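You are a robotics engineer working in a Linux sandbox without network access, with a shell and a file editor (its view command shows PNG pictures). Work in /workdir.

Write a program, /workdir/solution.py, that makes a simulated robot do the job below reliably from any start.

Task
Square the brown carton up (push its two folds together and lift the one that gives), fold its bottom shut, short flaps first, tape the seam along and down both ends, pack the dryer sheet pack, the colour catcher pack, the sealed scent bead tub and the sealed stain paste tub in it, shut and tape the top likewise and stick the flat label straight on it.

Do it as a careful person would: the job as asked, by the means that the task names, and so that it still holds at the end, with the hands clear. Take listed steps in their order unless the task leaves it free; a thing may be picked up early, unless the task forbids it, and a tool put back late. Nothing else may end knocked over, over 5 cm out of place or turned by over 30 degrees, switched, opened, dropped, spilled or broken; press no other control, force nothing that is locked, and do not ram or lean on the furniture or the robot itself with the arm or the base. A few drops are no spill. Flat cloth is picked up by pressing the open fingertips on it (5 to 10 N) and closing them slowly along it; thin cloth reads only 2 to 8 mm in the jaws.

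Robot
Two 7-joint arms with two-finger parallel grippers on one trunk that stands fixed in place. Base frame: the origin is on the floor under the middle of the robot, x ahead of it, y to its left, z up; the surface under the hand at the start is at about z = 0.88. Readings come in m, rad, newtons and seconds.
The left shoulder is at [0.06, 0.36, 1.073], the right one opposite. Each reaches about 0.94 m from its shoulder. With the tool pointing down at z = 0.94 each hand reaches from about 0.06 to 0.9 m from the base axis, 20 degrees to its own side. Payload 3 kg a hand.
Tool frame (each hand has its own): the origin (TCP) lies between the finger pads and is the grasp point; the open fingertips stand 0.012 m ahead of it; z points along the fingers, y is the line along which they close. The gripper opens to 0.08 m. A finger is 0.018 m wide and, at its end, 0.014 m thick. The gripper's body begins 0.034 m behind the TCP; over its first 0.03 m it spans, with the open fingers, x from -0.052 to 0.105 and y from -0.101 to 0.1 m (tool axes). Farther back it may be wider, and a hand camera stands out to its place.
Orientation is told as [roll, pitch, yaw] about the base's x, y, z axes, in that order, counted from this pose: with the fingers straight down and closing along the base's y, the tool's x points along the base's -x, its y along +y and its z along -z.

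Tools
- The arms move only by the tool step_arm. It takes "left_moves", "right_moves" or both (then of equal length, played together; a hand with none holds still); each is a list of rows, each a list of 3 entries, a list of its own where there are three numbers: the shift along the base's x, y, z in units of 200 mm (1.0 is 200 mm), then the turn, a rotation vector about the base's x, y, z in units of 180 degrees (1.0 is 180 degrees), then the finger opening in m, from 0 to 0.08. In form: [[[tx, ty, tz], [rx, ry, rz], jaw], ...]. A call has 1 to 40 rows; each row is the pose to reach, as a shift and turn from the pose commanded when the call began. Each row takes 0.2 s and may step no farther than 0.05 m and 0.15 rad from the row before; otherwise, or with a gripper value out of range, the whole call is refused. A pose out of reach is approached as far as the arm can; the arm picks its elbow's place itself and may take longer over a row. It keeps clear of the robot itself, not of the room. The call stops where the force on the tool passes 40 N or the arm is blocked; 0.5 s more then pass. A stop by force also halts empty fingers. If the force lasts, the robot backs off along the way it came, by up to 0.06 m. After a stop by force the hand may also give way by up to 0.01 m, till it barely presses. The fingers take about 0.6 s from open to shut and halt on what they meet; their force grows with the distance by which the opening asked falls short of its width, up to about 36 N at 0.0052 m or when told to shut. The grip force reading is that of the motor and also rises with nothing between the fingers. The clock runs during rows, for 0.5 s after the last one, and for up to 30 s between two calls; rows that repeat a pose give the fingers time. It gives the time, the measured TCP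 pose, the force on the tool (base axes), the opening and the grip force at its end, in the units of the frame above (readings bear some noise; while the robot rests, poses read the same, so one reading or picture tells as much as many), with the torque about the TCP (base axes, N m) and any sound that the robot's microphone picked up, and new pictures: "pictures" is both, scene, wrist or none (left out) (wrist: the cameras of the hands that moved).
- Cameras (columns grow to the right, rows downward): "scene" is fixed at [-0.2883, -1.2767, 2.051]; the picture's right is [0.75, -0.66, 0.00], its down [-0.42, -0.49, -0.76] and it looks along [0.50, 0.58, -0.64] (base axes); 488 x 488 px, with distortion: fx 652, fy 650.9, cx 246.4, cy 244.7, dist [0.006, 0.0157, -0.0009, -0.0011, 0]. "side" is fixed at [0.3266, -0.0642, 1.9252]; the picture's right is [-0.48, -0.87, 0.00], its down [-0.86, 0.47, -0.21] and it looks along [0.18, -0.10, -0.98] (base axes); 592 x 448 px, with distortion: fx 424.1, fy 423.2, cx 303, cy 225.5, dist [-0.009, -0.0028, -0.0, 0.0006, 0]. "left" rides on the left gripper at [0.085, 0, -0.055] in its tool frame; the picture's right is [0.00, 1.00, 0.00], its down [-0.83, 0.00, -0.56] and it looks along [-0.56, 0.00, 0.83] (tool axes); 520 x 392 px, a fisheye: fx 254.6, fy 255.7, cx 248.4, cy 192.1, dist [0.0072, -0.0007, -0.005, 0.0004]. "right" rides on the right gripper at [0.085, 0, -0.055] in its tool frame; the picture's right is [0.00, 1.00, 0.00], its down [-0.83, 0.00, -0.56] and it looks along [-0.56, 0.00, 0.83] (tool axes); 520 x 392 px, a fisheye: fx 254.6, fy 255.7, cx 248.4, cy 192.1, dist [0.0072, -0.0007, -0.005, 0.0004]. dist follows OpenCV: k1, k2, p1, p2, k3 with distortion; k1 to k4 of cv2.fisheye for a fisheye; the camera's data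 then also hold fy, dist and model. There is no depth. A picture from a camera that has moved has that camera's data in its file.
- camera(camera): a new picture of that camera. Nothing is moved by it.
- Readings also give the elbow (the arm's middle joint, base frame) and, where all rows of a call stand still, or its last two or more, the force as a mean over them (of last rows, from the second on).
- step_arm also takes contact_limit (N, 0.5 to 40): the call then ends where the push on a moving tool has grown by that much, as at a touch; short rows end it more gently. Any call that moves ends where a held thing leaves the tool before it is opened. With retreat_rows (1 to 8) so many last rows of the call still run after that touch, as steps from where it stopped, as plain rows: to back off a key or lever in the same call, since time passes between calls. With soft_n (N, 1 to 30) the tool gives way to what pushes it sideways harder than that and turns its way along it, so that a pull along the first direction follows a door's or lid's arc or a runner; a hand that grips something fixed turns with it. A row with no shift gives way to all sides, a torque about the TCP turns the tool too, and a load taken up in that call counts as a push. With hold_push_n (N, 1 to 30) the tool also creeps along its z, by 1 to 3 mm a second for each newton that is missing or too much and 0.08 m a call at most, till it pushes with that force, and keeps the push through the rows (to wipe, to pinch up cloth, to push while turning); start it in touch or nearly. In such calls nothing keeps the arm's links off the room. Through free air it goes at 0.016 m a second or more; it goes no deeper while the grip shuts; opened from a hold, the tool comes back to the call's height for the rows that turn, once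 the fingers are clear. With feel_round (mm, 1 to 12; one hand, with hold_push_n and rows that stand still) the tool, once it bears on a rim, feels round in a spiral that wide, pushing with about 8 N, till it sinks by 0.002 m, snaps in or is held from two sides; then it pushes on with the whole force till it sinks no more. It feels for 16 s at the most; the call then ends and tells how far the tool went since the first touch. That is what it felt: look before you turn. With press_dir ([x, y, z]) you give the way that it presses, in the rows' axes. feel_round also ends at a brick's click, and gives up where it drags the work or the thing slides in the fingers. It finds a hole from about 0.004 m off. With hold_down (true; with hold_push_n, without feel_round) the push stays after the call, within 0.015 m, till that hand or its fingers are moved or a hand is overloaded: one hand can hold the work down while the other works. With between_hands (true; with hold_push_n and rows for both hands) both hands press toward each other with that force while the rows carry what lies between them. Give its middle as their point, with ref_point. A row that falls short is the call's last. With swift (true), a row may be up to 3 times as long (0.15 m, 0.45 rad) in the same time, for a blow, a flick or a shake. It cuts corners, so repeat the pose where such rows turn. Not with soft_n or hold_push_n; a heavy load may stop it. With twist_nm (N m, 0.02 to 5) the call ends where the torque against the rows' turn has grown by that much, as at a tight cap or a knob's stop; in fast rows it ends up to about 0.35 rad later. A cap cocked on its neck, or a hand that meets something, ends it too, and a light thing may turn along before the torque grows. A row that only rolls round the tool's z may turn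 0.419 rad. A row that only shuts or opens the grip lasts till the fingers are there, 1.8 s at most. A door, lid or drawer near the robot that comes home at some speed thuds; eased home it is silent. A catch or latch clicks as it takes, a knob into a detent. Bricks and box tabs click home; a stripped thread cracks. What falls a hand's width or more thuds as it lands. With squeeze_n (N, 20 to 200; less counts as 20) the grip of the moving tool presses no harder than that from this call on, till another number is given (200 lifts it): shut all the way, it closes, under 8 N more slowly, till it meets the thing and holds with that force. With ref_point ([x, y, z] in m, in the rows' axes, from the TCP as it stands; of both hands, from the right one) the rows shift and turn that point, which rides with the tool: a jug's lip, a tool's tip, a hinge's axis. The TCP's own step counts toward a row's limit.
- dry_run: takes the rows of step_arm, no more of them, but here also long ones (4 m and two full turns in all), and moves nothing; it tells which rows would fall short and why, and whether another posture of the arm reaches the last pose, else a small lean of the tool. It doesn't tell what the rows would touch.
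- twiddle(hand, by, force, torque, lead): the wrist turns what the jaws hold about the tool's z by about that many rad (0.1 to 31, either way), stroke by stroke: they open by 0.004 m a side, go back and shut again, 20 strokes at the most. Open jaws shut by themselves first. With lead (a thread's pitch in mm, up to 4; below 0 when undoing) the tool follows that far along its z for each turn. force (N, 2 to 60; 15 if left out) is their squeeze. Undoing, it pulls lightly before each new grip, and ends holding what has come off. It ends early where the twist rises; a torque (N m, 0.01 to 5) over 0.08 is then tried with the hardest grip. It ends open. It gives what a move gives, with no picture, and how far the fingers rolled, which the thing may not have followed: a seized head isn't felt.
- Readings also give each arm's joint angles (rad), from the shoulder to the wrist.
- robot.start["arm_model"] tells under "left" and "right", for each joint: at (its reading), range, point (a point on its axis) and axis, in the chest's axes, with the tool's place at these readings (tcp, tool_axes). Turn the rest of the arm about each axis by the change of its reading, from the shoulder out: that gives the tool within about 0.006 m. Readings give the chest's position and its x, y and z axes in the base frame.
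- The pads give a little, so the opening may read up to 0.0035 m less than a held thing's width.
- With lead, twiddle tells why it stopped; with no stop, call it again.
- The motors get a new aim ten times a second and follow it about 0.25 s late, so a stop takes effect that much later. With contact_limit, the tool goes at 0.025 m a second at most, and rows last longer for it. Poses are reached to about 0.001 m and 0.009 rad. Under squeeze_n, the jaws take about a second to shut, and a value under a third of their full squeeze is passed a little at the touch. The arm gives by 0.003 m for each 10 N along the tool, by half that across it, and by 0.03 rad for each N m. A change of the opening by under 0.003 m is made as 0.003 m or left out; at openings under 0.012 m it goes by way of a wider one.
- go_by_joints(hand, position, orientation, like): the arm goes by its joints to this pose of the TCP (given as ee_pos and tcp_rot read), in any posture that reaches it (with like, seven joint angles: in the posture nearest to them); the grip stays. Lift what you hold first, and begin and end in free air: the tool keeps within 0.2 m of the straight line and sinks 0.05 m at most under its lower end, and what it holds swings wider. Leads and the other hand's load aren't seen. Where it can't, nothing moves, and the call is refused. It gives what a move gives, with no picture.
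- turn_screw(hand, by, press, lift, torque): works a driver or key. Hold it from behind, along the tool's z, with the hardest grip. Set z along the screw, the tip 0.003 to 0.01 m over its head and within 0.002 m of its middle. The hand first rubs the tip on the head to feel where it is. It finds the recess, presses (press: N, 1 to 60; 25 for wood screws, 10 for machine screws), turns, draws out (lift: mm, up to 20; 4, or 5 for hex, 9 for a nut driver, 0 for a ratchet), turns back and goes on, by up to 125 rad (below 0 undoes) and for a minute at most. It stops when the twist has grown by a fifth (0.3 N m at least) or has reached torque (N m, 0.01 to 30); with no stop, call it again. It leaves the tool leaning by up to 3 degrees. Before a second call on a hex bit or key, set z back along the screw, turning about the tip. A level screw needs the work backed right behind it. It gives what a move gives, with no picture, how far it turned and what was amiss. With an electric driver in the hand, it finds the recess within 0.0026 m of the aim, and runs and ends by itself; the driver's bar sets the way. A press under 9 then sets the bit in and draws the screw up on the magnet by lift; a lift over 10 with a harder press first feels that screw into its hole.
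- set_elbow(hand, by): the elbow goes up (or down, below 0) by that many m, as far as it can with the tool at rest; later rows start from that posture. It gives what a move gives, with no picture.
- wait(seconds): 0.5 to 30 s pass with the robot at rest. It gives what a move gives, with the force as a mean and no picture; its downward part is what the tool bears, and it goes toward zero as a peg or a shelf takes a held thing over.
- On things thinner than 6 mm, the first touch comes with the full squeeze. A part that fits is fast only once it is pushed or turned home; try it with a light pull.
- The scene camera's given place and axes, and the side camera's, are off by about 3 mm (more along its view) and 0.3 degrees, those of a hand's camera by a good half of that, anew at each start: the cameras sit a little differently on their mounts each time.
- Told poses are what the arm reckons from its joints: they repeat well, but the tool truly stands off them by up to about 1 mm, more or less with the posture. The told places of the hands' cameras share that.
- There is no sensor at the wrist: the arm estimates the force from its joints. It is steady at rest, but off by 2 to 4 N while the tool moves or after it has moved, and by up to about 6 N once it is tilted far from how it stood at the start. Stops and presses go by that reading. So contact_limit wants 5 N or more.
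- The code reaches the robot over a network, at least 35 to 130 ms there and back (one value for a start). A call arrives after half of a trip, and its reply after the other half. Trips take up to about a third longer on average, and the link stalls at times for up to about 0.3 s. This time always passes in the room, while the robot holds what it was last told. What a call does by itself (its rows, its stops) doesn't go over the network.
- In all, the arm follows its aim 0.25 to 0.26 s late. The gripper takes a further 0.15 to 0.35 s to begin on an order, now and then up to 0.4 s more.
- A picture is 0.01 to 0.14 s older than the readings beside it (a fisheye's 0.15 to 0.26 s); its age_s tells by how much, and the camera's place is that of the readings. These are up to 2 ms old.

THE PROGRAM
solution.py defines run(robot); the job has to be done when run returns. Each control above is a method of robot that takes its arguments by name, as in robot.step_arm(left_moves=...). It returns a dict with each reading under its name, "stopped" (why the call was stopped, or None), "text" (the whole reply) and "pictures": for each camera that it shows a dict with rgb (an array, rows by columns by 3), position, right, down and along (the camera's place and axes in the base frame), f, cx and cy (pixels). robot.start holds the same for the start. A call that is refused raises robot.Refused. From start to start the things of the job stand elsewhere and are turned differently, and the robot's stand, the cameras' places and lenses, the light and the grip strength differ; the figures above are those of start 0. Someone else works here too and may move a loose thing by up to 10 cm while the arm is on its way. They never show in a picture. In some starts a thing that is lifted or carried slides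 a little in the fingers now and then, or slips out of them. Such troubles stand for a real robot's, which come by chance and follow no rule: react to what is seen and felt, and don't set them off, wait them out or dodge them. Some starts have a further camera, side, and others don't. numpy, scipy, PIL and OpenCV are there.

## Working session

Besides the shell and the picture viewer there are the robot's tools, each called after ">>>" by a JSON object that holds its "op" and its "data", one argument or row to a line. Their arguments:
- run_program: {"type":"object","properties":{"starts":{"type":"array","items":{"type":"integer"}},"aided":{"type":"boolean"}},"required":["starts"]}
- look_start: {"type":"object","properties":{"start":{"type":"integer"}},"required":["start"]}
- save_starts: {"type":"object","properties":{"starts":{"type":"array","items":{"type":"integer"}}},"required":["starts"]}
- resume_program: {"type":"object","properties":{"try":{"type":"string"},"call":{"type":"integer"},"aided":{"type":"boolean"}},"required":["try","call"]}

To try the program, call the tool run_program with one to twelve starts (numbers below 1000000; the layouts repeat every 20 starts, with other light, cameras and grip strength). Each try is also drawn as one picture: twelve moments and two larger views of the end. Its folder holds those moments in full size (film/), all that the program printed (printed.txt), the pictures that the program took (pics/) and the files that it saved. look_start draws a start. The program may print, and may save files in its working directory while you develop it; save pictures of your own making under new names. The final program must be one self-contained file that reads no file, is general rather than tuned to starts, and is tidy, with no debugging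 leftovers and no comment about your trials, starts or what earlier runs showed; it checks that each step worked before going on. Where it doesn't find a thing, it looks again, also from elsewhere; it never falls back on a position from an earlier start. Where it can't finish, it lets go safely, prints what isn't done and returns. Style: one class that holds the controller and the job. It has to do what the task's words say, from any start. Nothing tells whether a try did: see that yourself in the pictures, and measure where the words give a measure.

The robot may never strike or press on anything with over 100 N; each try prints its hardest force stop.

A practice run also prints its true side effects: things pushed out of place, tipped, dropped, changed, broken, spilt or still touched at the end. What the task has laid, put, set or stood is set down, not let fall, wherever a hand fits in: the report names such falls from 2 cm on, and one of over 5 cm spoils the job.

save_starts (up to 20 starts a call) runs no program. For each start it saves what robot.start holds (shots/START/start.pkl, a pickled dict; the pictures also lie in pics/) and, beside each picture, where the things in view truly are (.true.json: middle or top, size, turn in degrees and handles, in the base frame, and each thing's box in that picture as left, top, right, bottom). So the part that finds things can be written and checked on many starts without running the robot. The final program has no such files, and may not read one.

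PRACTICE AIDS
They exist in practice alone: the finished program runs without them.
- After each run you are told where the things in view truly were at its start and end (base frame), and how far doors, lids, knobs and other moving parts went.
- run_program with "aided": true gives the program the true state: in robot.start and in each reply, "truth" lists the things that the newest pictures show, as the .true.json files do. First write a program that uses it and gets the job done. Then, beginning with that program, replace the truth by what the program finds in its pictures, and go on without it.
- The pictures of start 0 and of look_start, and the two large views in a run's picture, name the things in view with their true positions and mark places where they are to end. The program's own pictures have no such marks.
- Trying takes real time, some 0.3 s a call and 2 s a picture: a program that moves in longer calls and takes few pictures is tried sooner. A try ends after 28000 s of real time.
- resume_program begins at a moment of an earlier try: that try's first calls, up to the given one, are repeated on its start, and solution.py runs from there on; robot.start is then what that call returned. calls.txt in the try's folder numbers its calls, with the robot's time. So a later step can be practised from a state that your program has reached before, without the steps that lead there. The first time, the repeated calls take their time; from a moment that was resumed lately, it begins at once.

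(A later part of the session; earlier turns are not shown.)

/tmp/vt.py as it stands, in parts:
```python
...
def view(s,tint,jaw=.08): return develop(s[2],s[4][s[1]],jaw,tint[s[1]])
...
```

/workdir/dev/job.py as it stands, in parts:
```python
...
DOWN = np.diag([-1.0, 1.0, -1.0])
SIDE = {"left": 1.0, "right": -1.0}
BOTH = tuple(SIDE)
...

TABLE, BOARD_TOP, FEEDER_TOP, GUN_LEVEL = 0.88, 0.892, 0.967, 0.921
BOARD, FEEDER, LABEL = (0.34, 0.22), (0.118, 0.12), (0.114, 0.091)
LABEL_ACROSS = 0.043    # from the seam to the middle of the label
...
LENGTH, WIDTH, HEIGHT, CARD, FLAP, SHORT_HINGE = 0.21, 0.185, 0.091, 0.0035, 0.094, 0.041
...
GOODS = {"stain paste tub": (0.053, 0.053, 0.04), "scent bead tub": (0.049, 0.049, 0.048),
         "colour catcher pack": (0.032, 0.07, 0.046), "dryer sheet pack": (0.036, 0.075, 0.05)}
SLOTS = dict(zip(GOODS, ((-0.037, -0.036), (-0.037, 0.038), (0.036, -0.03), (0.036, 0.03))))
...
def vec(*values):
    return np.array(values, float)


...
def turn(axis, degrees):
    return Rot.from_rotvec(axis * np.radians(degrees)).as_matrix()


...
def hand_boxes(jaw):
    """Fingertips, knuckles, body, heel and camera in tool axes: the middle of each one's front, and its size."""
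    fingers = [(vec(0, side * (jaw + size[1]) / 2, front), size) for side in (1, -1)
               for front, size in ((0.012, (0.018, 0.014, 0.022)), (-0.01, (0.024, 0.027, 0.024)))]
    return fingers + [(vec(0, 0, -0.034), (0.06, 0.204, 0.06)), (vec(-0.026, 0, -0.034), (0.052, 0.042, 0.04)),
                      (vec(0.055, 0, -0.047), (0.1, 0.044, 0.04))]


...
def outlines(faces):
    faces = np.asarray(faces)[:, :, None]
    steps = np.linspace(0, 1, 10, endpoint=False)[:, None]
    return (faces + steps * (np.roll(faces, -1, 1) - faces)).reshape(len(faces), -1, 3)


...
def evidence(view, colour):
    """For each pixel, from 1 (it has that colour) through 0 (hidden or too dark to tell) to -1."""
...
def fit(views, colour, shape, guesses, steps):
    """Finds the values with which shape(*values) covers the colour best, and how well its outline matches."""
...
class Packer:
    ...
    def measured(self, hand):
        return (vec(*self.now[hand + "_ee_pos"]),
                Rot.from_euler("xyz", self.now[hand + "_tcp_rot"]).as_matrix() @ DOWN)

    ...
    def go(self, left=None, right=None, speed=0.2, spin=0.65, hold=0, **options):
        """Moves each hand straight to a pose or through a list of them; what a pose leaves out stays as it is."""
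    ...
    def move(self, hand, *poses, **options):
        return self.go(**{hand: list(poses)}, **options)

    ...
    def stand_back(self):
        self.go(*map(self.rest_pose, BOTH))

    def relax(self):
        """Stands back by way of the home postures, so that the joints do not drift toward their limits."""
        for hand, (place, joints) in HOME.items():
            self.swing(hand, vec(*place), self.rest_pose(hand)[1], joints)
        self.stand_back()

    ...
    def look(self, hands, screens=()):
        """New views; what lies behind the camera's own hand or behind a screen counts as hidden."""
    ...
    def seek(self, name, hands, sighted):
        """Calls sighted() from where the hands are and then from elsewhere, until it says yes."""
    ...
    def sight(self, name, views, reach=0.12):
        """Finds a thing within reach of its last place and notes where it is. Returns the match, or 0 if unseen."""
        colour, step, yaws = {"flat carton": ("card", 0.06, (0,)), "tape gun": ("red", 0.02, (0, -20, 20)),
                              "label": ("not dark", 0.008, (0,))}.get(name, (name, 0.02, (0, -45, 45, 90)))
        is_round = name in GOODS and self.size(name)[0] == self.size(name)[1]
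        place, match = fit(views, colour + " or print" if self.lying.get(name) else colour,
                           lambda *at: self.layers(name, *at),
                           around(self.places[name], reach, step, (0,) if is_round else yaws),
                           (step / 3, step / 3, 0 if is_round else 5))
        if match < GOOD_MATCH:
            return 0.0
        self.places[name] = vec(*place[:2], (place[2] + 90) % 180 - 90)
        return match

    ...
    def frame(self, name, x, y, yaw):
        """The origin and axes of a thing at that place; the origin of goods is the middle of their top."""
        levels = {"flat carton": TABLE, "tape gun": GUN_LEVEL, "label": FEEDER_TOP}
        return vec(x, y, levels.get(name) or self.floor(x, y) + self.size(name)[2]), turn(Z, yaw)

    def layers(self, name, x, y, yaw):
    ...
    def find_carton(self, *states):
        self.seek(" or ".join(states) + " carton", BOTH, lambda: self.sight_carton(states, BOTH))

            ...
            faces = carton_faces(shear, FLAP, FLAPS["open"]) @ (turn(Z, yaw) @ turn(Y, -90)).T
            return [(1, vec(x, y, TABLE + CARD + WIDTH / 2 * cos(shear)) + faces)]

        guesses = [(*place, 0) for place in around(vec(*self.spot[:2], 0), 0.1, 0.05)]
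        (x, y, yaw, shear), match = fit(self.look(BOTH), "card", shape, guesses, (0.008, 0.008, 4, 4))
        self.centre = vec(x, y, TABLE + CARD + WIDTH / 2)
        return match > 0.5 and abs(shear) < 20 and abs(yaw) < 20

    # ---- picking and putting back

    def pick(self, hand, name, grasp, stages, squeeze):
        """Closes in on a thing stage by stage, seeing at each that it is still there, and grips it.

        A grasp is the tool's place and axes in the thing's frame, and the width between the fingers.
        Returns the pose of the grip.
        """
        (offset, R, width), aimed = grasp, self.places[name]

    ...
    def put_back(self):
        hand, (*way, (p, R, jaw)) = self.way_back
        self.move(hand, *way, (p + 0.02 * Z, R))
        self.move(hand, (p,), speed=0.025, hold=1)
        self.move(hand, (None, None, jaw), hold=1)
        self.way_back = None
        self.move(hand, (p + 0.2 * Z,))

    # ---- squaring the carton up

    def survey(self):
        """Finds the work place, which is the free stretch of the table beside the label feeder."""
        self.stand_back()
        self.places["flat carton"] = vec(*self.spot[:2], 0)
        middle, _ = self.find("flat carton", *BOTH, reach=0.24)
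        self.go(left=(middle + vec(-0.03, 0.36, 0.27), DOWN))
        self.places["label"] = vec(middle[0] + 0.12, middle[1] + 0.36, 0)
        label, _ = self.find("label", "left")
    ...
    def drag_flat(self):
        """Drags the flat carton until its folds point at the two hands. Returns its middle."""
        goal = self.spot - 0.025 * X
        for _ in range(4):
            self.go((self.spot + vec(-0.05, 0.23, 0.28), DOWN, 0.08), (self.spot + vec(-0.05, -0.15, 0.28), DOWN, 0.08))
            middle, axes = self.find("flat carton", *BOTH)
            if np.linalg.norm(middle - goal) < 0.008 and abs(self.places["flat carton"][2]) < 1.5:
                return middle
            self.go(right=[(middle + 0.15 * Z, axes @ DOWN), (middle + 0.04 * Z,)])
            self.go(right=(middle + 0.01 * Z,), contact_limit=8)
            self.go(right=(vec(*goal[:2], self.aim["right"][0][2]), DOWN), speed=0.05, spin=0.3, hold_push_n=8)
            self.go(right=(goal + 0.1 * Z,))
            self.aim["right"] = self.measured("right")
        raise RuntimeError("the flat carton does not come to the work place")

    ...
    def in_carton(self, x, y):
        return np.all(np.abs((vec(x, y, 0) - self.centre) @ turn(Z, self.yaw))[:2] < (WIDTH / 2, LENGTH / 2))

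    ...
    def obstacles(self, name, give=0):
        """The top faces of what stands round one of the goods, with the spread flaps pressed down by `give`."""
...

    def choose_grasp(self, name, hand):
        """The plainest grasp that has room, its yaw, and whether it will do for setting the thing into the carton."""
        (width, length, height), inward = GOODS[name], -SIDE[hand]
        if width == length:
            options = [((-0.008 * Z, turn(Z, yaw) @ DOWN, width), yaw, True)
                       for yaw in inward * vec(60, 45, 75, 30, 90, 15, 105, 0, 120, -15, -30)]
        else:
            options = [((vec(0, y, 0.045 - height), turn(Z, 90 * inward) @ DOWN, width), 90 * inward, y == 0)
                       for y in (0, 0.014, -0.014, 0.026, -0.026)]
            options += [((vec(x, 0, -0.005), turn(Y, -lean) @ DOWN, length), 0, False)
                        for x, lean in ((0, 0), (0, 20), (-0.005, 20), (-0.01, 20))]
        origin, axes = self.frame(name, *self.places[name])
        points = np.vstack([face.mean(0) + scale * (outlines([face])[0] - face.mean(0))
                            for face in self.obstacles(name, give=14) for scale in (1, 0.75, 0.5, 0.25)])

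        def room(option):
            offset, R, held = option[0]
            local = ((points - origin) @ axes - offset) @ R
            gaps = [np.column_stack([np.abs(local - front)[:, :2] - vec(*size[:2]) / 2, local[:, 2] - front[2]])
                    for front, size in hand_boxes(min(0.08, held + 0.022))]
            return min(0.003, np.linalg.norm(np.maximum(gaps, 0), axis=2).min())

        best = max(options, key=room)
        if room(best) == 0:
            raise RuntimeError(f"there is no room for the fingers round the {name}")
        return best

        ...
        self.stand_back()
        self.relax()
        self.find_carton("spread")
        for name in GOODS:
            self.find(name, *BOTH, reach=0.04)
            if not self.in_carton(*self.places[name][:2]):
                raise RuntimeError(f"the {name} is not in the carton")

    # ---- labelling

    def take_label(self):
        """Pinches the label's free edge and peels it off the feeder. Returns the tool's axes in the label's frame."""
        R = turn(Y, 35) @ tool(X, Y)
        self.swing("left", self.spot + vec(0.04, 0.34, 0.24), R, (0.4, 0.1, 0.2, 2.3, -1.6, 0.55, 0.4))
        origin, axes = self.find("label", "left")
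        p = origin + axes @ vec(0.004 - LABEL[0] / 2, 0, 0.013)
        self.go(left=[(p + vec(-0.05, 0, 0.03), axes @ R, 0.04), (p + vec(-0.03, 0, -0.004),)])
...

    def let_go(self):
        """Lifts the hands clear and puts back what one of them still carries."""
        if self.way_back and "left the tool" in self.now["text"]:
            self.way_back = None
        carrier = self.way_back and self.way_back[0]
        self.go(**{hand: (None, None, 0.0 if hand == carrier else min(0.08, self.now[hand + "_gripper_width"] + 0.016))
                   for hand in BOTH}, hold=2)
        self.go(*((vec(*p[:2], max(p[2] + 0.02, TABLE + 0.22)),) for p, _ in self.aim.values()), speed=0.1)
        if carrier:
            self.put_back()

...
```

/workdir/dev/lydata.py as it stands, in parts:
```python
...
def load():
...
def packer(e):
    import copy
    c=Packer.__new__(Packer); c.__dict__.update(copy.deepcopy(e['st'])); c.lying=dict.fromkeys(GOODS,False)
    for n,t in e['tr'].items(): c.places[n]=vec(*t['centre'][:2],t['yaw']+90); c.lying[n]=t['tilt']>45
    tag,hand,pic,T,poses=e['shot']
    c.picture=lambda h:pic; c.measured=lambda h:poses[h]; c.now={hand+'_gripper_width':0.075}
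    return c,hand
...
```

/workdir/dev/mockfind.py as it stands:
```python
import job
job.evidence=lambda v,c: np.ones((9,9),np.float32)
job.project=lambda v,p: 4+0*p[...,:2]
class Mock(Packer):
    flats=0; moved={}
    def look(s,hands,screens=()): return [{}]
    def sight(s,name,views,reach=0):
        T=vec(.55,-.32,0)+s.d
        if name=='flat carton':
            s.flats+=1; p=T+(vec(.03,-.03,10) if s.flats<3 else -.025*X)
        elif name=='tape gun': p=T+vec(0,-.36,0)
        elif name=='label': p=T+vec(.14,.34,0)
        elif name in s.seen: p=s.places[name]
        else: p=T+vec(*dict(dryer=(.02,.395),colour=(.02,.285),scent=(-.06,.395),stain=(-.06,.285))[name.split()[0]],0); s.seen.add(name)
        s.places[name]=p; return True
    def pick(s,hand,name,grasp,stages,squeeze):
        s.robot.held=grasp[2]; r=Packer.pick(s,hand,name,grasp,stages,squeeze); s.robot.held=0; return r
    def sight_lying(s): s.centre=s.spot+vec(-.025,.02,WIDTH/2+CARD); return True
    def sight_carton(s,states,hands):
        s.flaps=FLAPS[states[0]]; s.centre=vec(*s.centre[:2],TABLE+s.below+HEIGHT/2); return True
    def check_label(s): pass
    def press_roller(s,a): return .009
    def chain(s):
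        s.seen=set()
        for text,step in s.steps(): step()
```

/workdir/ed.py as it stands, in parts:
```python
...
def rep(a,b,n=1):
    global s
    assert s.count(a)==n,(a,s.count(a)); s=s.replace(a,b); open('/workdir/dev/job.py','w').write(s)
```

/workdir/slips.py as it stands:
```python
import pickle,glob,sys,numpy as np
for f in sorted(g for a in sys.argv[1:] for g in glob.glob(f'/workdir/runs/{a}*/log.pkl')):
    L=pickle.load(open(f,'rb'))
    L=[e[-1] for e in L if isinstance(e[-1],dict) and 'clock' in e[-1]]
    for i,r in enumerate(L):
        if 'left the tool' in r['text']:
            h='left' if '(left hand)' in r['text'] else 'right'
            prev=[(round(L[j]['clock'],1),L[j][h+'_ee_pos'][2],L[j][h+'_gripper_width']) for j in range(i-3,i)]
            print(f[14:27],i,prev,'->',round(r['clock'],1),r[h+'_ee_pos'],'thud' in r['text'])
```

View /workdir/start0/pics/000_side.png

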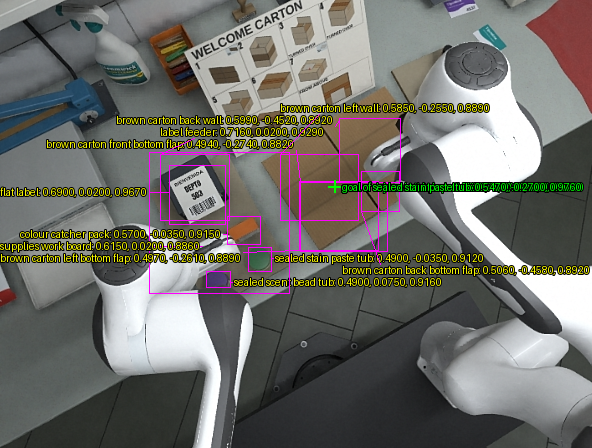

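```bash
cd /workdir; python3 slips.py 064 065 066 067 068 069 070 071 073 074 075 076 077 078; sed -n '/STEP 11/,/STEP 12/p' runs/073_start30/trace.txt | cut -c1-200 | head -150
```

```text
[204] STEP 11 pack the goods
[204] FIT#37 pack:864 card [  0.5021  -0.2955  -0.5     -0.125    3.75   -74.5     -2.25   -68.    ] match 0.65 0.4s
[205] pack:865 t=492 l F[-1, -2, -1] w79.8 
[206] FIT#38 pack:868 stain paste tub [0.4388 0.0147 0.    ] match 0.79 0.3s
[206]    ERR stain paste tub [-1.2 -0.3] -90.0 tilt 0 z 0.912
[206] FIT#39 pack:868 scent bead tub [0.4388 0.1245 0.    ] match 0.79 0.3s
[206]    ERR scent bead tub [-1.2 -0.5] -90.0 tilt 0 z 0.916
[206] FIT#40 pack:868 colour catcher pack [0.5188 0.0147 2.8125] match 0.71 0.7s
[206]    ERR colour catcher pack [-1.2 -0.3] 2.8 tilt 0 z 0.915
[206] FIT#41 pack:868 dryer sheet pack [0.5192 0.1253 0.625 ] match 0.75 0.7s
[206]    ERR dryer sheet pack [-0.8  0.3] 0.6 tilt 0 z 0.917
[207] pack:873/pack_one:827 t=498 l F[-1, 0, 0] w79.8 r F[3, -1, 1] w80.2 
[208] pack:873/pack_one:829 t=502 r F[3, 1, 2] w80.2 
[209] FIT#42 pack:873/pack_one:830 stain paste tub [0.4401 0.0135 0.    ] match 0.77 0.2s
[209]    ERR stain paste tub [ 0.1 -1.5] -90.0 tilt 0 z 0.912
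[210] pack_one:833/pick:417 t=505 r F[2, 0, 1] w74.9 
[211] FIT#43 pack_one:833/pick:418 stain paste tub [0.4395 0.0133 0.    ] match 0.69 0.2s
[211]    ERR stain paste tub [-0.5 -1.7] -90.0 tilt 0 z 0.912
[212] pack_one:833/pick:417 t=506 r F[2, 1, 1] w74.9 
[213] FIT#44 pack_one:833/pick:418 stain paste tub [0.4405 0.0139 0.    ] match 0.56 0.2s
[213]    ERR stain paste tub [ 0.5 -1.1] -90.0 tilt 0 z 0.912
[214] pack_one:833/pick:417 t=508 r F[3, 0, 2] w74.9 
[215] FIT#45 pack_one:833/pick:418 stain paste tub [0.4399 0.0139 0.    ] match 0.54 0.2s
[215]    ERR stain paste tub [-0.1 -1.1] -90.0 tilt 0 z 0.912
[216] pack_one:833/pick:424 t=510 r F[1, 0, 1] w74.9 
[217] pack_one:833/pick:427 t=512 r F[1, 0, 1] w52.1 
[218] pack:873/pack_one:849 t=514 r F[2, 0, -1] w52.1 
[219] pack:873/pack_one:850 t=519 r F[3, 0, 0] w52.1 
[220] pack:873/pack_one:852 t=520 r F[2, -2, -2] w52.1 
[221] pack:873/pack_one:853 t=523 r F[2, 2, 1] w52.1 
[222] pack:873/pack_one:856 t=524 r F[2, 2, 2] w65.0 
[223] pack:873/pack_one:858 t=526 r F[2, 0, 0] w65.0 
[224] FIT#46 pack:873/pack_one:860 stain paste tub [ 0.4573 -0.3337  0.    ] match 0.52 0.2s
[224]    ERR stain paste tub [-2.7  1.3] -39.0 tilt 0 z 0.907
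[225] pack:873/pack_one:861 t=529 r F[1, -2, 1] w80.2 
[226] pack:873/pack_one:827 t=533 l F[0, 1, -2] w79.8 r F[0, -1, 2] w80.2 
[227] pack:873/pack_one:829 t=536 r F[3, -2, 2] w80.2 
[228] FIT#47 pack:873/pack_one:830 scent bead tub [0.4409 0.1251 0.    ] match 0.70 0.2s
[228]    ERR scent bead tub [0.9 0.1] -90.0 tilt 0 z 0.916
[229] pack_one:833/pick:417 t=537 r F[2, 1, 1] w71.1 
[230] FIT#48 pack_one:833/pick:418 scent bead tub [0.439  0.1237 0.    ] match 0.66 0.2s
[230]    ERR scent bead tub [-1.  -1.3] -90.0 tilt 0 z 0.916
[231] pack_one:833/pick:417 t=538 r F[1, -1, 2] w71.1 
[232] FIT#49 pack_one:833/pick:418 scent bead tub [0.4399 0.1239 0.    ] match 0.57 0.3s
[232]    ERR scent bead tub [-0.1 -1.1] -90.0 tilt 0 z 0.916
[233] pack_one:833/pick:417 t=540 r F[2, 0, 1] w71.1 
[234] FIT#50 pack_one:833/pick:418 scent bead tub [0.4395 0.1239 0.    ] match 0.55 0.2s
[234]    ERR scent bead tub [-0.5 -1.1] -90.0 tilt 0 z 0.916
[235] pack_one:833/pick:424 t=542 r F[1, -2, 1] w71.1 
[236] pack_one:833/pick:427 t=544 r F[1, -2, 1] w47.9 
[237] pack:873/pack_one:849 t=546 r F[1, -1, -1] w47.9 
[238] pack:873/pack_one:850 t=551 r F[2, 0, 1] w47.9 
[239] pack:873/pack_one:852 t=552 r F[2, 1, 1] w47.9 
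[240] pack:873/pack_one:853 t=555 r F[3, 3, 1] w47.9 
[241] pack:873/pack_one:856 t=557 r F[3, 3, 1] w60.8 
[242] pack:873/pack_one:858 t=558 r F[0, 1, 2] w60.8 
[243] FIT#51 pack:873/pack_one:860 scent bead tub [ 0.4577 -0.2511  0.    ] match 0.50 0.2s
[243]    ERR scent bead tub [-3.3  0.9] -45.0 tilt 0 z 0.911
[244] pack:873/pack_one:861 t=561 r F[2, 0, 0] w79.8 
[245] pack:873/pack_one:827 t=565 l F[0, 0, -1] w79.8 r F[1, 1, 0] w79.8 
[246] pack:873/pack_one:829 t=568 r F[2, 0, 2] w79.8 
[247] FIT#52 pack:873/pack_one:830 colour catcher pack [ 0.5207  0.0137 -0.3125] match 0.79 0.4s
[247]    ERR colour catcher pack [ 0.7 -1.3] -0.3 tilt 0 z 0.915
[248] pack_one:833/pick:417 t=570 r F[0, -1, 0] w54.0 
[249] FIT#53 pack_one:833/pick:418 colour catcher pack [ 0.5213  0.0133 -0.625 ] match 0.75 0.4s
[249]    ERR colour catcher pack [ 1.3 -1.7] -0.6 tilt 0 z 0.915
[250] pack_one:833/pick:417 t=571 r F[2, 1, 0] w54.0 
[251] FIT#54 pack_one:833/pick:418 colour catcher pack [0.5207 0.0126 0.    ] match 0.67 0.4s
[251]    ERR colour catcher pack [ 0.7 -2.4] 0.0 tilt 0 z 0.915
[252] pack_one:833/pick:417 t=573 r F[3, -1, 0] w54.0 
[253] FIT#55 pack_one:833/pick:418 colour catcher pack [0.5207 0.0126 1.0938] match 0.61 0.4s
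[253]    ERR colour catcher pack [ 0.7 -2.4] 1.1 tilt 0 z 0.915
[254] pack_one:833/pick:424 t=575 r F[2, -1, 0] w54.0 
[255] pack_one:833/pick:427 t=578 r F[2, -1, 1] w31.2 
[256] pack:873/pack_one:849 t=579 r F[2, 1, -2] w31.2 
[257] pack:873/pack_one:850 t=583 r F[2, 2, 2] w31.2 
[258] pack:873/pack_one:852 t=584 r F[0, 1, 1] w31.2 
[259] pack:873/pack_one:853 t=587 r F[2, 0, -1] w31.2 
[260] pack:873/pack_one:856 t=589 r F[2, 0, -1] w44.1 
[261] pack:873/pack_one:858 t=590 r F[3, 1, 2] w44.1 
[262] FIT#56 pack:873/pack_one:860 colour catcher pack [ 0.538  -0.3325 89.5   ] match 0.61 0.4s
[262]    ERR colour catcher pack [-1.  -0.5] -0.5 tilt 0 z 0.91
[263] pack:873/pack_one:861 t=593 r F[2, -2, 1] w80.2 
[264] pack:873/pack_one:827 t=595 l F[1, 0, 0] w79.8 r F[1, -1, 3] w80.2 
[265] pack:873/pack_one:829 t=598 r F[1, 1, 0] w80.2 
[266] FIT#57 pack:873/pack_one:830 dryer sheet pack [ 0.5209  0.1228 -0.625 ] match 0.81 0.4s
[266]    ERR dryer sheet pack [ 0.9 -2.2] -0.6 tilt 0 z 0.917
[267] pack_one:833/pick:417 t=600 r F[3, -2, 2] w58.1 
[268] FIT#58 pack_one:833/pick:418 dryer sheet pack [ 0.5209  0.1224 -0.1562] match 0.74 0.4s
[268]    ERR dryer sheet pack [ 0.9 -2.6] -0.2 tilt 0 z 0.917
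[269] pack_one:833/pick:417 t=601 r F[1, 0, 2] w58.1 
[270] FIT#59 pack_one:833/pick:418 dryer sheet pack [ 0.5205  0.123  -0.1562] match 0.64 0.4s
[270]    ERR dryer sheet pack [ 0.5 -2. ] -0.2 tilt 0 z 0.917
[271] pack_one:833/pick:417 t=603 r F[0, 0, 1] w58.1 
[272] FIT#60 pack_one:833/pick:418 dryer sheet pack [0.5205 0.1235 0.    ] match 0.65 0.4s
[272]    ERR dryer sheet pack [ 0.5 -1.5] 0.0 tilt 0 z 0.917
[273] pack_one:833/pick:424 t=605 r F[2, -2, 2] w58.1 
[274] pack_one:833/pick:427 t=607 r F[1, -1, 3] w35.0 
[275] pack:873/pack_one:849 t=609 r F[2, 0, 0] w29.3 stopped in row 5 (right hand): the held thing left the tool; the commanded pose is now the measured one
[275] LET GO RuntimeError: stopped in row 5 (right hand): the held thing left the tool; the commanded pose is now the measured one
[277] let_go:1118/let_go:940 t=610 l F[0, 0, 1] w79.8 r F[2, 1, 0] w44.8 
[278] let_go:1118/let_go:942 t=612 l F[0, 1, -1] w79.8 r F[1, 0, 0] w44.8 
[279] pack:873/pack_one:827 t=616 l F[-1, 0, -1] w79.8 r F[1, 0, 1] w79.8 
[280] pack:873/pack_one:829 t=618 r F[2, 0, 3] w79.8 
[281] FIT#61 pack:873/pack_one:830 dryer sheet pack [ 0.5222  0.1224 -1.5625] match 0.80 0.4s
[281]    ERR dryer sheet pack [ 1.2 -1.6] -1.6 tilt 0 z 0.917
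[282] pack_one:833/pick:417 t=620 r F[2, 1, 2] w57.8 
[283] FIT#62 pack_one:833/pick:418 dryer sheet pack [ 0.5224  0.1224 -0.3125] match 0.73 0.4s
[283]    ERR dryer sheet pack [ 1.4 -1.6] -0.3 tilt 0 z 0.917
[284] pack_one:833/pick:417 t=622 r F[2, 1, 1] w57.8 
[285] FIT#63 pack_one:833/pick:418 dryer sheet pack [ 0.5222  0.1203 -1.0938] match 0.62 0.4s
[285]    ERR dryer sheet pack [ 1.2 -3.7] -1.1 tilt 0 z 0.917
[286] pack_one:833/pick:417 t=624 r F[1, 2, 2] w57.8 
[287] FIT#64 pack_one:833/pick:418 dryer sheet pack [ 0.522   0.1218 -1.0938] match 0.63 0.5s
[287]    ERR dryer sheet pack [ 1.  -2.2] -1.1 tilt 0 z 0.917
[288] pack_one:833/pick:424 t=626 r F[2, 0, 2] w57.8 
[289] pack_one:833/pick:427 t=628 r F[0, 0, 1] w35.0 
[290] pack:873/pack_one:849 t=630 r F[1, 0, 1] w35.0 
[291] pack:873/pack_one:850 t=631 r F[1, 0, 1] w11.4 stopped in row 4 (right hand): the held thing left the tool; the commanded pose is now the measured one
[291] LET GO RuntimeError: stopped in row 4 (right hand): the held thing left the tool; the commanded pose is now the measured one
[293] let_go:1118/let_go:940 t=633 l F[0, 0, -2] w79.8 r F[1, 0, 0] w27.7 
[294] let_go:1118/let_go:942 t=634 l F[0, 1, -2] w79.8 r F[2, -1, 2] w27.7 
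[295] pack:873/pack_one:827 t=637 l F[1, 1, 0] w79.8 r F[2, 0, 0] w80.2 
[296] pack:873/pack_one:829 t=640 r F[1, 1, 2] w80.2 
[297] FIT#65 pack:873/pack_one:830 dryer sheet pack [0.5197 0.1216 0.1562] match 0.81 0.4s
[297]    ERR dryer sheet pack [ 0.7 -1.4] -0.8 tilt 0 z 0.917
[298] pack_one:833/pick:417 t=642 r F[2, 0, 0] w58.1 
[299] FIT#66 pack_one:833/pick:418 dryer sheet pack [0.5197 0.1216 0.3125] match 0.75 0.4s
[299]    ERR dryer sheet pack [ 0.7 -1.4] -0.7 tilt 0 z 0.917
[300] pack_one:833/pick:417 t=643 r F[2, -1, 2] w58.1 
[301] FIT#67 pack_one:833/pick:418 dryer sheet pack [0.5192 0.1203 1.875 ] match 0.65 0.4s
[301]    ERR dryer sheet pack [ 0.2 -2.7] 0.9 tilt 0 z 0.917
[302] pack_one:833/pick:417 t=645 r F[2, -2, 1] w58.1 
[303] FIT#68 pack_one:833/pick:418 dryer sheet pack [0.5192 0.122  0.9375] match 0.67 0.4s
[303]    ERR dryer sheet pack [ 0.2 -1. ] -0.1 tilt 0 z 0.917
[304] pack_one:833/pick:424 t=647 r F[4, 0, 4] w58.1 
[305] pack_one:833/pick:427 t=649 r F[4, -1, 4] w35.3 
[306] pack:873/pack_one:849 t=651 r F[1, 1, 0] w35.3 
[307] pack:873/pack_one:850 t=653 r F[0, 2, 3] w11.8 stopped in row 4 (right hand): the held thing left the tool; the commanded pose is now the measured one
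[307] LET GO RuntimeError: stopped in row 4 (right hand): the held thing left the tool; the commanded pose is now the measured one
[309] let_go:1118/let_go:940 t=654 l F[1, -1, -1] w79.8 r F[1, 0, 2] w28.1 
[310] let_go:1118/let_go:942 t=656 l F[0, 0, -2] w79.8 r F[2, 0, 1] w28.1 
[311] pack:873/pack_one:827 t=659 l F[-1, -1, -1] w79.8 r F[3, 0, 2] w80.2 
[312] pack:873/pack_one:829 t=661 r F[4, 0, 1] w80.2 
[313] FIT#69 pack:873/pack_one:830 dryer sheet pack [ 0.3992  0.002  45.9375] match 0.00 0.5s
[314] pack:873/pack_one:830 t=663 r F[2, 1, -1] w80.2 
[315] FIT#70 pack:873/pack_one:830 dryer sheet pack [0.6392 0.062  0.9375] match 0.00 0.4s
[316] pack:873/pack_one:830 t=664 r F[1, 1, -1] w80.2 
[317] FIT#71 pack:873/pack_one:830 dryer sheet pack [0.3992 0.002  0.9375] match 0.00 0.3s
[318] pack:873/pack_one:830 t=667 r F[3, 0, 2] w80.2 Traceback (most recent call last):
  File "/workdir/slips.py", line 4, in <module>
    L=[e[-1] for e in L if isinstance(e[-1],dict) and 'clock' in e[-1]]
                                      ~^^^^
KeyError: -1
```

```bash
cd /workdir; cat > /tmp/e.py <<'EOF'
from ed import rep
rep('''    if " or " in colour:
        return np.max([evidence(view, part) for part in colour.split(" or ")], 0)
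''','')
rep('''    elif colour == "print":
        shade = np.log(cv2.GaussianBlur(smooth.mean(2), (0, 0), 0.6) + 40)
        detail = cv2.GaussianBlur(np.minimum(np.abs(shade - cv2.GaussianBlur(shade, (0, 0), 1.5)), 0.03), (0, 0), 2)
        seen = np.clip((detail - 2 * np.percentile(detail[view["clear"]], 30)) / 0.002, -1, 1)
''','''    elif colour == "bright":
        unprinted = cv2.morphologyEx(light, cv2.MORPH_CLOSE, np.ones((7, 7)))
        seen = np.clip((unprinted / (cv2.GaussianBlur(unprinted, (0, 0), 20) + 1) - 1.06) / 0.1, -1, 1)
''')
rep('''        self.lying = dict.fromkeys(GOODS, False)
''','''        self.lying = dict.fromkeys(GOODS, False)    # which of the goods may be lying on their side
''')
rep('''        self.way_back = None                        # the hand that carries a thing, and the poses that put it back
''','''        self.way_back = None                        # the hand that carries a thing, and the poses that put it back
        self.gun_way = None                         # those poses for the tape gun's own place
''')
rep('''        place, match = fit(views, colour + " or print" if self.lying.get(name) else colour,
                           lambda *at: self.layers(name, *at),
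''','''        if name.endswith("pack") and self.lying[name]:
            colour = "bright"
        place, match = fit(views, colour, lambda *at: self.layers(name, *at),
''')
rep('''    def size(self, name):
''','''    def sight_goods(self, name, hands, reach=0.12):
        """Finds one of the goods; if it has fallen or is not seen standing, it is also looked for on its side."""
        views, last, fallen = self.look(hands, self.obstacles(name)), self.places[name], self.lying[name]
        seen = [(0.0, fallen, last)]
        for lying in (False, True):
            if fallen or not seen[-1][0]:
                self.lying[name], self.places[name] = lying, last
                seen.append((self.sight(name, views, reach), lying, self.places[name]))
        match, self.lying[name], self.places[name] = max(seen, key=lambda entry: entry[0])
        return match

    def find_goods(self, name, *hands, reach=0.12):
        self.seek(name, hands, lambda: self.sight_goods(name, hands, reach))

    def size(self, name):
''')
rep('''        if abs(self.now[hand + "_gripper_width"] - width + 0.001) > 0.004:''',
    '''        if abs(self.now[hand + "_gripper_width"] - width + 0.001) > (0.016 if name in GOODS else 0.004):''')
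rep('''(0.085, 0.04), squeeze=200)
''','''(0.085, 0.04), squeeze=200)
        self.gun_way = self.gun_way or self.way_back[1]
        self.way_back = "right", list(self.gun_way)
''')
rep('''        (width, length, height), inward = GOODS[name], -SIDE[hand]
''','''        (width, length, height), inward = self.size(name), -SIDE[hand]
''')
rep('''            options = [((vec(0, y, 0.045 - height), turn(Z, 90 * inward) @ DOWN, width), 90 * inward, y == 0)
                       for y in (0, 0.014, -0.014, 0.026, -0.026)]
            options += [((vec(x, 0, -0.005), turn(Y, -lean) @ DOWN, length), 0, False)
''','''            z = (0.032 if self.lying[name] else 0.045) - height
            options = [((vec(0, y, z), turn(Z, 90 * inward) @ DOWN, width), 90 * inward, y == 0)
                       for y in (0, 0.014, -0.014, 0.026, -0.026)]
            options += [((vec(x, 0, z), turn(Y, -lean) @ DOWN, length), 0, False)
''')
EOF
PYTHONPATH=. python3 /tmp/e.py; cat ed.py; grep -n "def pack_one" -A62 dev/job.py | head -5; cat mock.py | head -60
```

```text
s=open('/workdir/dev/job.py').read()
def rep(a,b,n=1):
    global s
    assert s.count(a)==n,(a,s.count(a)); s=s.replace(a,b); open('/workdir/dev/job.py','w').write(s)
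851:    def pack_one(self, name, home):
852-        """Sets one of the goods into its slot, or, if it can only be held askew, first back to its free `home`."""
853-        slot = SLOTS[name]
854-        goal = self.centre + turn(Z, self.yaw) @ vec(*slot, 0)
855-        hand, other = sorted(BOTH, key=lambda hand: max(np.hypot(p[0] - 0.06, p[1] - 0.36 * SIDE[hand])
"""offline kinematic check of dev/job.py: python3 mock.py [verbose]"""
import sys,traceback; sys.path[:0]=['/workdir','/workdir/dev']
import numpy as np, ak
from job import *
np.set_printoptions(precision=2,suppress=True,linewidth=190)
def rz(a): c,s=np.cos(a),np.sin(a); return np.array([[c,-s,0],[s,c,0],[0,0,1]])
def ry(a): c,s=np.cos(a),np.sin(a); return np.array([[c,0,s],[0,1,0],[-s,0,c]])
def fkj(h,q):
    s=-1 if h=='left' else 1; o=ak.SH(h); R=np.eye(3); P=[];A=[]
    for i,(off,ax) in enumerate(((None,2),(None,1),(None,2),((.0825,0,.316),1),((-.0825,0,.384),2),(None,1),((-.088,0,0),2))):
        if off: o=o+R@off
        P.append(o);A.append(R[:,ax]*(s if ax==2 else 1)); R=R@(rz(s*q[i]) if ax==2 else ry(q[i]))
    p=o+R[:,2]*.207; A=np.array(A)
    return p,R,np.vstack([np.cross(A,p-np.array(P)).T,A.T])
def solve(h,q,p,R):
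    for k in range(30):
        p0,R0,J=fkj(h,q); D=R@R0.T
        e=np.r_[p-p0,(D[2,1]-D[1,2])/2,(D[0,2]-D[2,0])/2,(D[1,0]-D[0,1])/2]
        if np.abs(e).max()<1e-4: return q,0
        w=np.ones(7)
        for _ in range(3):
            Jw=J*w; dq=Jw.T@np.linalg.solve(Jw@Jw.T+1e-5*np.eye(6),e*(0.5 if k<2 else 1))
            bad=(q+dq>ak.HI)|(q+dq<ak.LO)
            if not (bad&(w>0)).any(): break
            w[bad]=0
        q=np.clip(q+dq*min(1,.2/np.abs(dq).max()),ak.LO,ak.HI)
    return q,np.abs(e).max()
class Fake:
    Refused=ValueError; held=0
    def __init__(s,dx,dy):
        s.d=vec(dx,dy,0); s.q={}; s.jaw={h:.08 for h in SIDE}; s.rows=[]; s.t=0
        for h,y in (('left',.1),('right',-.36)):
            Q=ak.iks(h,vec(.55,y+dy,1.18),DOWN); Q=Q[np.abs(Q[:,0])<1.5]
            s.q[h]=solve(h,Q[(np.abs(Q[:,2]-.1)+np.abs(Q[:,4])).argmin()],vec(.55,y+dy,1.18),DOWN)[0]
        s.start=s.read()
    def read(s):
        r=dict(stopped=None,text='heard: rip',clock=s.t)
        for h in SIDE:
            p,R,_=fkj(h,s.q[h]); r.update({h+'_ee_pos':p,h+'_tcp_rot':Rot.from_matrix(R@DOWN.T).as_euler('xyz'),h+'_wrist_force':[0,0,0],h+'_gripper_width':max(s.jaw[h],s.held),h+'_joint angles':s.q[h]})
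        return r
    def where(s):
        f=[f for f in traceback.extract_stack() if f.filename.endswith('job.py') and f.name not in('play','go','both','move','swing','stand_back')]
        return '%s:%d'%(f[-1].name,f[-1].lineno) if f else 'x'
    def step_arm(s,**k):
        base={h:fkj(h,s.q[h])[:2] for h in SIDE}; hs=[h for h in SIDE if h+'_moves' in k]; w=s.where()
        for i in range(len(k[hs[0]+'_moves'])):
            err={h:0 for h in SIDE}; jump=dict(err)
            for h in hs:
                t,r,s.jaw[h]=k[h+'_moves'][i]; old=s.q[h]
                s.q[h],err[h]=solve(h,s.q[h],base[h][0]+.2*np.array(t),Rot.from_rotvec(np.pi*np.array(r)).as_matrix()@base[h][1]); jump[h]=np.abs(old-s.q[h]).max()
            s.rows.append((w,hs,dict(s.q),err,jump)); s.t+=.2
        s.t+=.6
        return s.read()
    def wait(s,seconds): s.t+=seconds; return s.read()
    def go_by_joints(s,hand,position,orientation,like):
        R=Rot.from_euler('xyz',orientation).as_matrix()@DOWN; q=np.array(like,float)
        p0,R0,_=fkj(hand,q); rv=Rot.from_matrix(R@R0.T).as_rotvec()
        for t in np.linspace(0,1,20): q,e=solve(hand,q,p0+t*(position-p0),Rot.from_rotvec(t*rv).as_matrix()@R0)
        s.q[hand]=q; s.t+=3; return s.read()
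exec(open('/workdir/dev/mockfind.py').read())
```

```bash
cd /workdir; cat > /tmp/e.py <<'EOF'
from ed import rep
import ed
rep('''        self.places[name] = vec(*place[:2], (place[2] + 90) % 180 - 90)
''','''        self.places[name] = vec(*place[:2], 0 if is_round else (place[2] + 90) % 180 - 90)
''')
rep('''    # ---- squaring the carton up
''','''    def drag(self, hand, top, R, goal, jaw):
        """Presses the fingertips on top of a thing and drags it to the goal, turning it straight."""
        self.move(hand, (top + 0.14 * Z, R, jaw), (top + 0.03 * Z,))
        self.move(hand, (top,), contact_limit=8)
        self.move(hand, (vec(*goal[:2], self.aim[hand][0][2]), DOWN), speed=0.05, spin=0.3, hold_push_n=8)
        self.move(hand, (vec(*goal[:2], top[2] + 0.09),))
        self.aim[hand] = self.measured(hand)

    # ---- squaring the carton up
''')
rep('''    # ---- picking and putting back
''','''    # ---- picking, putting back and dragging
''')
rep('''            self.go(right=[(middle + 0.15 * Z, axes @ DOWN), (middle + 0.04 * Z,)])
            self.go(right=(middle + 0.01 * Z,), contact_limit=8)
            self.go(right=(vec(*goal[:2], self.aim["right"][0][2]), DOWN), speed=0.05, spin=0.3, hold_push_n=8)
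            self.go(right=(goal + 0.1 * Z,))
            self.aim["right"] = self.measured("right")
''','''            self.drag("right", middle + 0.01 * Z, axes @ DOWN, goal, 0.08)
''')
s=ed.s
a=s.index('    def choose_grasp'); b=s.index('    # ---- labelling')
rep(s[a:b],'''    def unpacked(self):
        return [name for name in GOODS if name not in self.places or not self.in_carton(*self.places[name][:2])]

    def choose_grasp(self, name, hand):
        """The plainest grasp that has room, its yaw, and its use: to "pack" the thing or to "shift" or "drag" it."""
        (width, length, height), inward = self.size(name), -SIDE[hand]
        across = turn(Z, 90 * inward) @ DOWN
        if self.lying[name]:
            options = [(((0.032 - height) * Z, across, width), 90 * inward, "pack")]
            options += [((vec(x, 0, 0.012), DOWN, 0.008), 0, "drag") for x in (0, -0.008, -0.016)]
        elif width == length:
            options = [((-0.008 * Z, turn(Z, yaw) @ DOWN, width), yaw, "pack")
                       for yaw in inward * vec(60, 45, 75, 30, 90, 15, 105, 0, 120, -15, -30)]
        else:
            options = [((vec(0, y, 0.045 - height), across, width), 90 * inward, "shift" if y else "pack")
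                       for y in (0, 0.014, -0.014, 0.026, -0.026)]
            options += [((vec(x, 0, -0.005), turn(Y, -lean) @ DOWN, length), 0, "shift")
                        for x, lean in ((0, 0), (0, 20), (-0.005, 20), (-0.01, 20))]
        origin, axes = self.frame(name, *self.places[name])
        points = np.vstack([face.mean(0) + scale * (outlines([face])[0] - face.mean(0))
                            for face in self.obstacles(name, give=14) for scale in (1, 0.75, 0.5, 0.25)])

        def room(option):
            offset, R, held = option[0]
            local = ((points - origin) @ axes - offset) @ R
            gaps = [np.column_stack([np.abs(local - front)[:, :2] - vec(*size[:2]) / 2, local[:, 2] - front[2]])
                    for front, size in hand_boxes(min(0.08, held + 0.022))]
            return min(0.003, np.linalg.norm(np.maximum(gaps, 0), axis=2).min())

        best = max(options, key=room)
        if room(best) == 0:
            raise RuntimeError(f"there is no room for the fingers at the {name}")
        return best

    def shift(self, hand, name, grasp, home):
        """Carries the held thing just over the board to its home, where there is room round it."""
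        (offset, R, width), (origin, axes) = grasp, self.frame(name, *home)
        p, free = self.aim[hand][0], origin + axes @ offset
        self.move(hand, (vec(*p[:2], free[2] + 0.005),), (free + 0.005 * Z, axes @ R), (free + 0.001 * Z,), speed=0.03)
        self.move(hand, (None, None, min(0.08, width + 0.022)), hold=2)
        self.way_back, self.places[name] = None, home
        self.move(hand, (free - 0.04 * axes @ R[:, 2],), (vec(*free[:2], CARRY_LEVEL),))

    def set_in(self, hand, name, grasp, yaw):
        """Carries the held thing to the carton and sets it down in its slot."""
        (across, along), is_tub = SLOTS[name], name.endswith("tub")
        p, width = self.aim[hand][0], self.now[hand + "_gripper_width"] + 0.001
        goal = self.centre + turn(Z, self.yaw) @ vec(across, along + np.sign(along) * (width - GOODS[name][0]) / 2, 0)
        goal[2] = TABLE + max(2 * CARD + self.size(name)[2] + grasp[0][2] + 0.004, 0.05)
        final = self.yaw - 180 * SIDE[hand] * is_tub
        leaning = turn(Z, self.yaw) @ turn(X, 8 * np.sign(along)) @ turn(Y, 5 * is_tub) @ turn(Z, 180 * is_tub) @ DOWN
        inward = turn(Z, self.yaw) @ vec(-0.01 * np.sign(across), 0, 0)
        above = vec(*goal[:2], CARRY_LEVEL) + inward, turn(Z, final) @ DOWN
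        between = vec(*(p + goal)[:2] / 2, CARRY_LEVEL), turn(Z, (self.places[name][2] + yaw + final) / 2) @ DOWN
        self.move(hand, (p + 0.04 * Z,), speed=0.04)
        self.move(hand, (vec(*p[:2], CARRY_LEVEL),), between, above)
        self.way_back[1].insert(0, between)
        self.move(hand, (goal + inward + 0.08 * Z, leaning), (goal + 0.055 * Z,))
        self.move(hand, (goal,), hold=1, contact_limit=12)
        if self.measured(hand)[0][2] > goal[2] + 0.01:
            raise RuntimeError(f"the {name} does not go down into the carton")
        self.move(hand, (None, None, min(0.08, width + 0.012)), hold=2)
        self.way_back, self.places[name] = None, vec(*goal[:2], self.yaw + 90)
        self.move(hand, (goal + 0.03 * Z,), above, squeeze_n=200)
        self.find_goods(name, hand)
        self.move(hand, (between[0] + 0.05 * Z, between[1], 0.08))

    def pack_one(self, name, home):
        """Packs one of the goods or, if it can only be held askew, brings it out into the open."""
        slot = self.centre + turn(Z, self.yaw) @ vec(*SLOTS[name], 0)
        hand, other = sorted(BOTH, key=lambda hand: max(np.hypot(p[0] - 0.06, p[1] - 0.36 * SIDE[hand])
                                                       for p in (self.places[name], slot)))
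        aside = vec(0.4, self.spot[1] + (0.72 if other == "left" else -0.3), TABLE + 0.32)
        self.go(**{other: (aside, DOWN), hand: (None, DOWN, 0.08)})
        self.move(hand, (vec(*self.places[name][:2], CARRY_LEVEL + 0.02), turn(Z, -60 * SIDE[hand]) @ DOWN))
        for neighbour in self.unpacked():
            if neighbour != name:
                self.sight(neighbour, self.look([hand], self.obstacles(neighbour)))
        self.find_goods(name, hand)
        grasp, yaw, use = self.choose_grasp(name, hand)
        if use == "drag":
            origin, axes = self.frame(name, *self.places[name])
            clear = vec(self.places["label"][0] - 0.185 + grasp[0][0], home[1])
            self.drag(hand, origin + grasp[0][0] * axes[:, 0], axes @ DOWN, clear, 0.03)
        else:
            self.pick(hand, name, grasp, (0.11, 0.045, 0.024), squeeze=20)
            if use == "shift":
                self.shift(hand, name, grasp, home)
            else:
                self.set_in(hand, name, grasp, yaw)

    def pack(self):
        self.find_carton("spread")
        self.go(left=(self.spot + vec(-0.01, 0.34, 0.26), turn(Y, 5) @ DOWN))
        for name in self.unpacked():
            self.places.setdefault(name, self.places["label"] - 0.14 * X)
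            self.find_goods(name, "left", reach=0.16)
        homes = dict(self.places)
        for name in 8 * list(GOODS):
            try:
                if name in self.unpacked():
                    self.pack_one(name, homes[name])
            except RuntimeError as trouble:
                print(f"Trying again: {trouble}.")
                if self.has_dropped():
                    self.places[name], self.lying[name] = vec(*self.aim[self.way_back[0]][0][:2], 0), True
                self.let_go()
        self.go(*((vec(*self.aim[hand][0][:2], TABLE + 0.28), DOWN) for hand in BOTH))
        self.stand_back()
        self.relax()
        self.find_carton("spread")
        for name in GOODS:
            self.find_goods(name, *BOTH, reach=0.04)
        if self.unpacked():
            raise RuntimeError(f"the {self.unpacked()[0]} is not in the carton")

''')
rep('''    def let_go(self):
        """Lifts the hands clear and puts back what one of them still carries."""
        if self.way_back and "left the tool" in self.now["text"]:
''','''    def has_dropped(self):
        return self.way_back and "left the tool" in self.now["text"]

    def let_go(self):
        """Lifts the hands clear and puts back what one of them still carries."""
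        if self.has_dropped():
''')
rep('''TABLE, BOARD_TOP, FEEDER_TOP, GUN_LEVEL = 0.88, 0.892, 0.967, 0.921
''','''TABLE, BOARD_TOP, FEEDER_TOP, GUN_LEVEL, CARRY_LEVEL = 0.88, 0.892, 0.967, 0.921, 1.08
''')
EOF
PYTHONPATH=. python3 /tmp/e.py
cat > /tmp/ly3.py <<'EOF'
import sys; sys.path.insert(0,'dev')
from lydata import *
from multiprocessing import Pool
D=pickle.load(open('/tmp/lydata.pkl','rb'))
def case(e):
    c,hand=packer(e); name=e['name']; true=c.places[name].copy(); out=[]
    views=c.look([hand],c.obstacles(name))
    for ly in (False,True):
        c.lying[name]=ly; c.places[name]=vec(true[0]+0.033,true[1]-0.021,0) if e['j'] in (0,4) else true.copy()
        m=c.sight(name,views); er=c.places[name]-true
        out.append('%.2f/%.0f/%.0f'%(m,1000*np.hypot(*er[:2]),(er[2]+90)%180-90) if m else '-')
    return '|'.join(out)
if __name__=='__main__':
  for kind in ('pack','tub'):
   for lying in (True,False):
    E=[e for e in D if kind in e['name'] and (e['tr'][e['name']]['tilt']>60)==lying and e['j']!=3]
    with Pool(2) as p: R=p.map(case,E)
    print(kind,'lying' if lying else 'upright')
    for j in (4,0,1,2): print('  ',j,'  '.join(r for e,r in zip(E,R) if e['j']==j))
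EOF
time python3 /tmp/ly3.py
```

```text
pack lying
   4 -|-  -|0.60/5/-0  0.44/141/40|0.61/4/-0  -|0.60/4/2  -|0.54/2/-2  0.44/113/20|-  -|0.53/3/0  -|-  -|0.52/3/-3  -|-  -|-
   0 -|0.53/5/-2  -|0.59/6/0  -|0.47/3/3  -|0.57/5/-1  -|0.56/4/2  0.44/113/-10|0.59/5/-0  -|0.59/8/2  -|0.58/3/0  0.44/109/12|0.56/4/1  -|-  -|0.45/7/6  -|0.54/7/2  -|-
   1 -|-  -|0.53/9/-1  -|0.44/9/4  -|0.56/8/-1  -|0.46/8/2  -|0.49/9/-0  -|0.55/11/-1  -|0.54/10/-0  -|0.49/9/1
   2 -|-  -|-  -|-  -|0.44/11/0  -|-  -|0.48/16/0  -|0.45/15/-2  -|0.48/12/-1  -|0.42/14/1
pack upright
   4 0.70/1/2|-  0.74/5/5|-  0.74/7/2|-  0.74/3/-2|0.43/167/85  0.71/2/4|0.52/21/12  0.74/6/9|-  0.75/3/4|0.43/10/12  0.75/3/0|-  0.67/0/-2|-  0.77/15/5|-  0.69/8/-3|-
   0 0.76/0/2|-  0.77/3/2|-  0.68/6/-0|-  0.81/1/0|-  0.74/1/0|-  0.71/2/-0|-  0.76/2/-1|-  0.80/2/-1|-  0.73/1/2|-  -|-  0.72/6/2|-
   1 0.64/2/-1|-  0.65/2/0|-  0.75/7/2|-  0.73/2/0|-  0.73/2/-1|-  0.69/2/-3|-  0.75/1/-1|-  0.73/2/-1|-  0.73/1/2|-  -|-  0.74/5/0|-
   2 0.66/1/-1|-  0.59/5/1|-  0.65/10/1|-  0.64/2/-1|-  0.66/2/-2|-  0.61/6/-4|-  0.72/1/-2|-  0.63/3/-1|-  0.67/2/4|-  -|-  0.68/6/0|-
tub lying
   4 0.62/1/46|0.64/2/1  0.47/3/33|0.44/2/83  0.60/3/41|0.58/6/82  0.42/4/6|0.56/1/-3  -|0.56/0/-6  0.61/2/32|0.62/2/1  -|0.57/2/-5  -|0.56/2/-3  0.43/4/11|0.57/0/-5
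   0 0.59/1/46|0.60/4/83  -|0.66/0/-5  0.59/1/41|0.60/4/82  0.46/6/6|-  -|0.61/2/-5  0.62/1/32|0.63/1/-1  -|0.64/2/-3  -|0.47/4/-9  0.49/6/11|0.65/1/-0
   1 0.54/3/46|0.66/2/2  0.44/7/33|0.68/1/-1  0.52/3/41|0.63/3/5  0.46/9/6|0.64/0/-5  0.48/10/24|0.64/1/0  0.50/3/32|0.58/0/2  -|0.59/1/-3  -|0.50/2/-5  0.47/10/11|0.65/0/-3
   2 -|0.66/1/2  -|0.68/1/-3  0.44/3/41|0.61/2/4  -|0.62/0/-5  0.44/12/24|0.60/0/2  0.45/4/32|0.57/0/3  -|0.62/1/-1  -|0.49/2/-4  -|0.60/2/-5
tub upright
   4 0.67/2/-55|0.56/1/-70  0.68/2/-45|0.60/3/-88  0.67/1/-39|0.58/2/-67
   0 0.69/2/-55|0.70/2/-58  0.71/3/-45|0.69/2/-50  0.72/2/-39|0.69/1/-43
   1 0.62/3/-55|0.57/2/-85  0.62/2/-45|0.55/2/-18  0.63/1/-39|0.58/2/-8
   2 0.58/2/-55|0.52/3/-28  0.60/1/-45|-  0.60/1/-39|-
real	0m56.163s
user	1m38.373s
sys	0m1.444s
```

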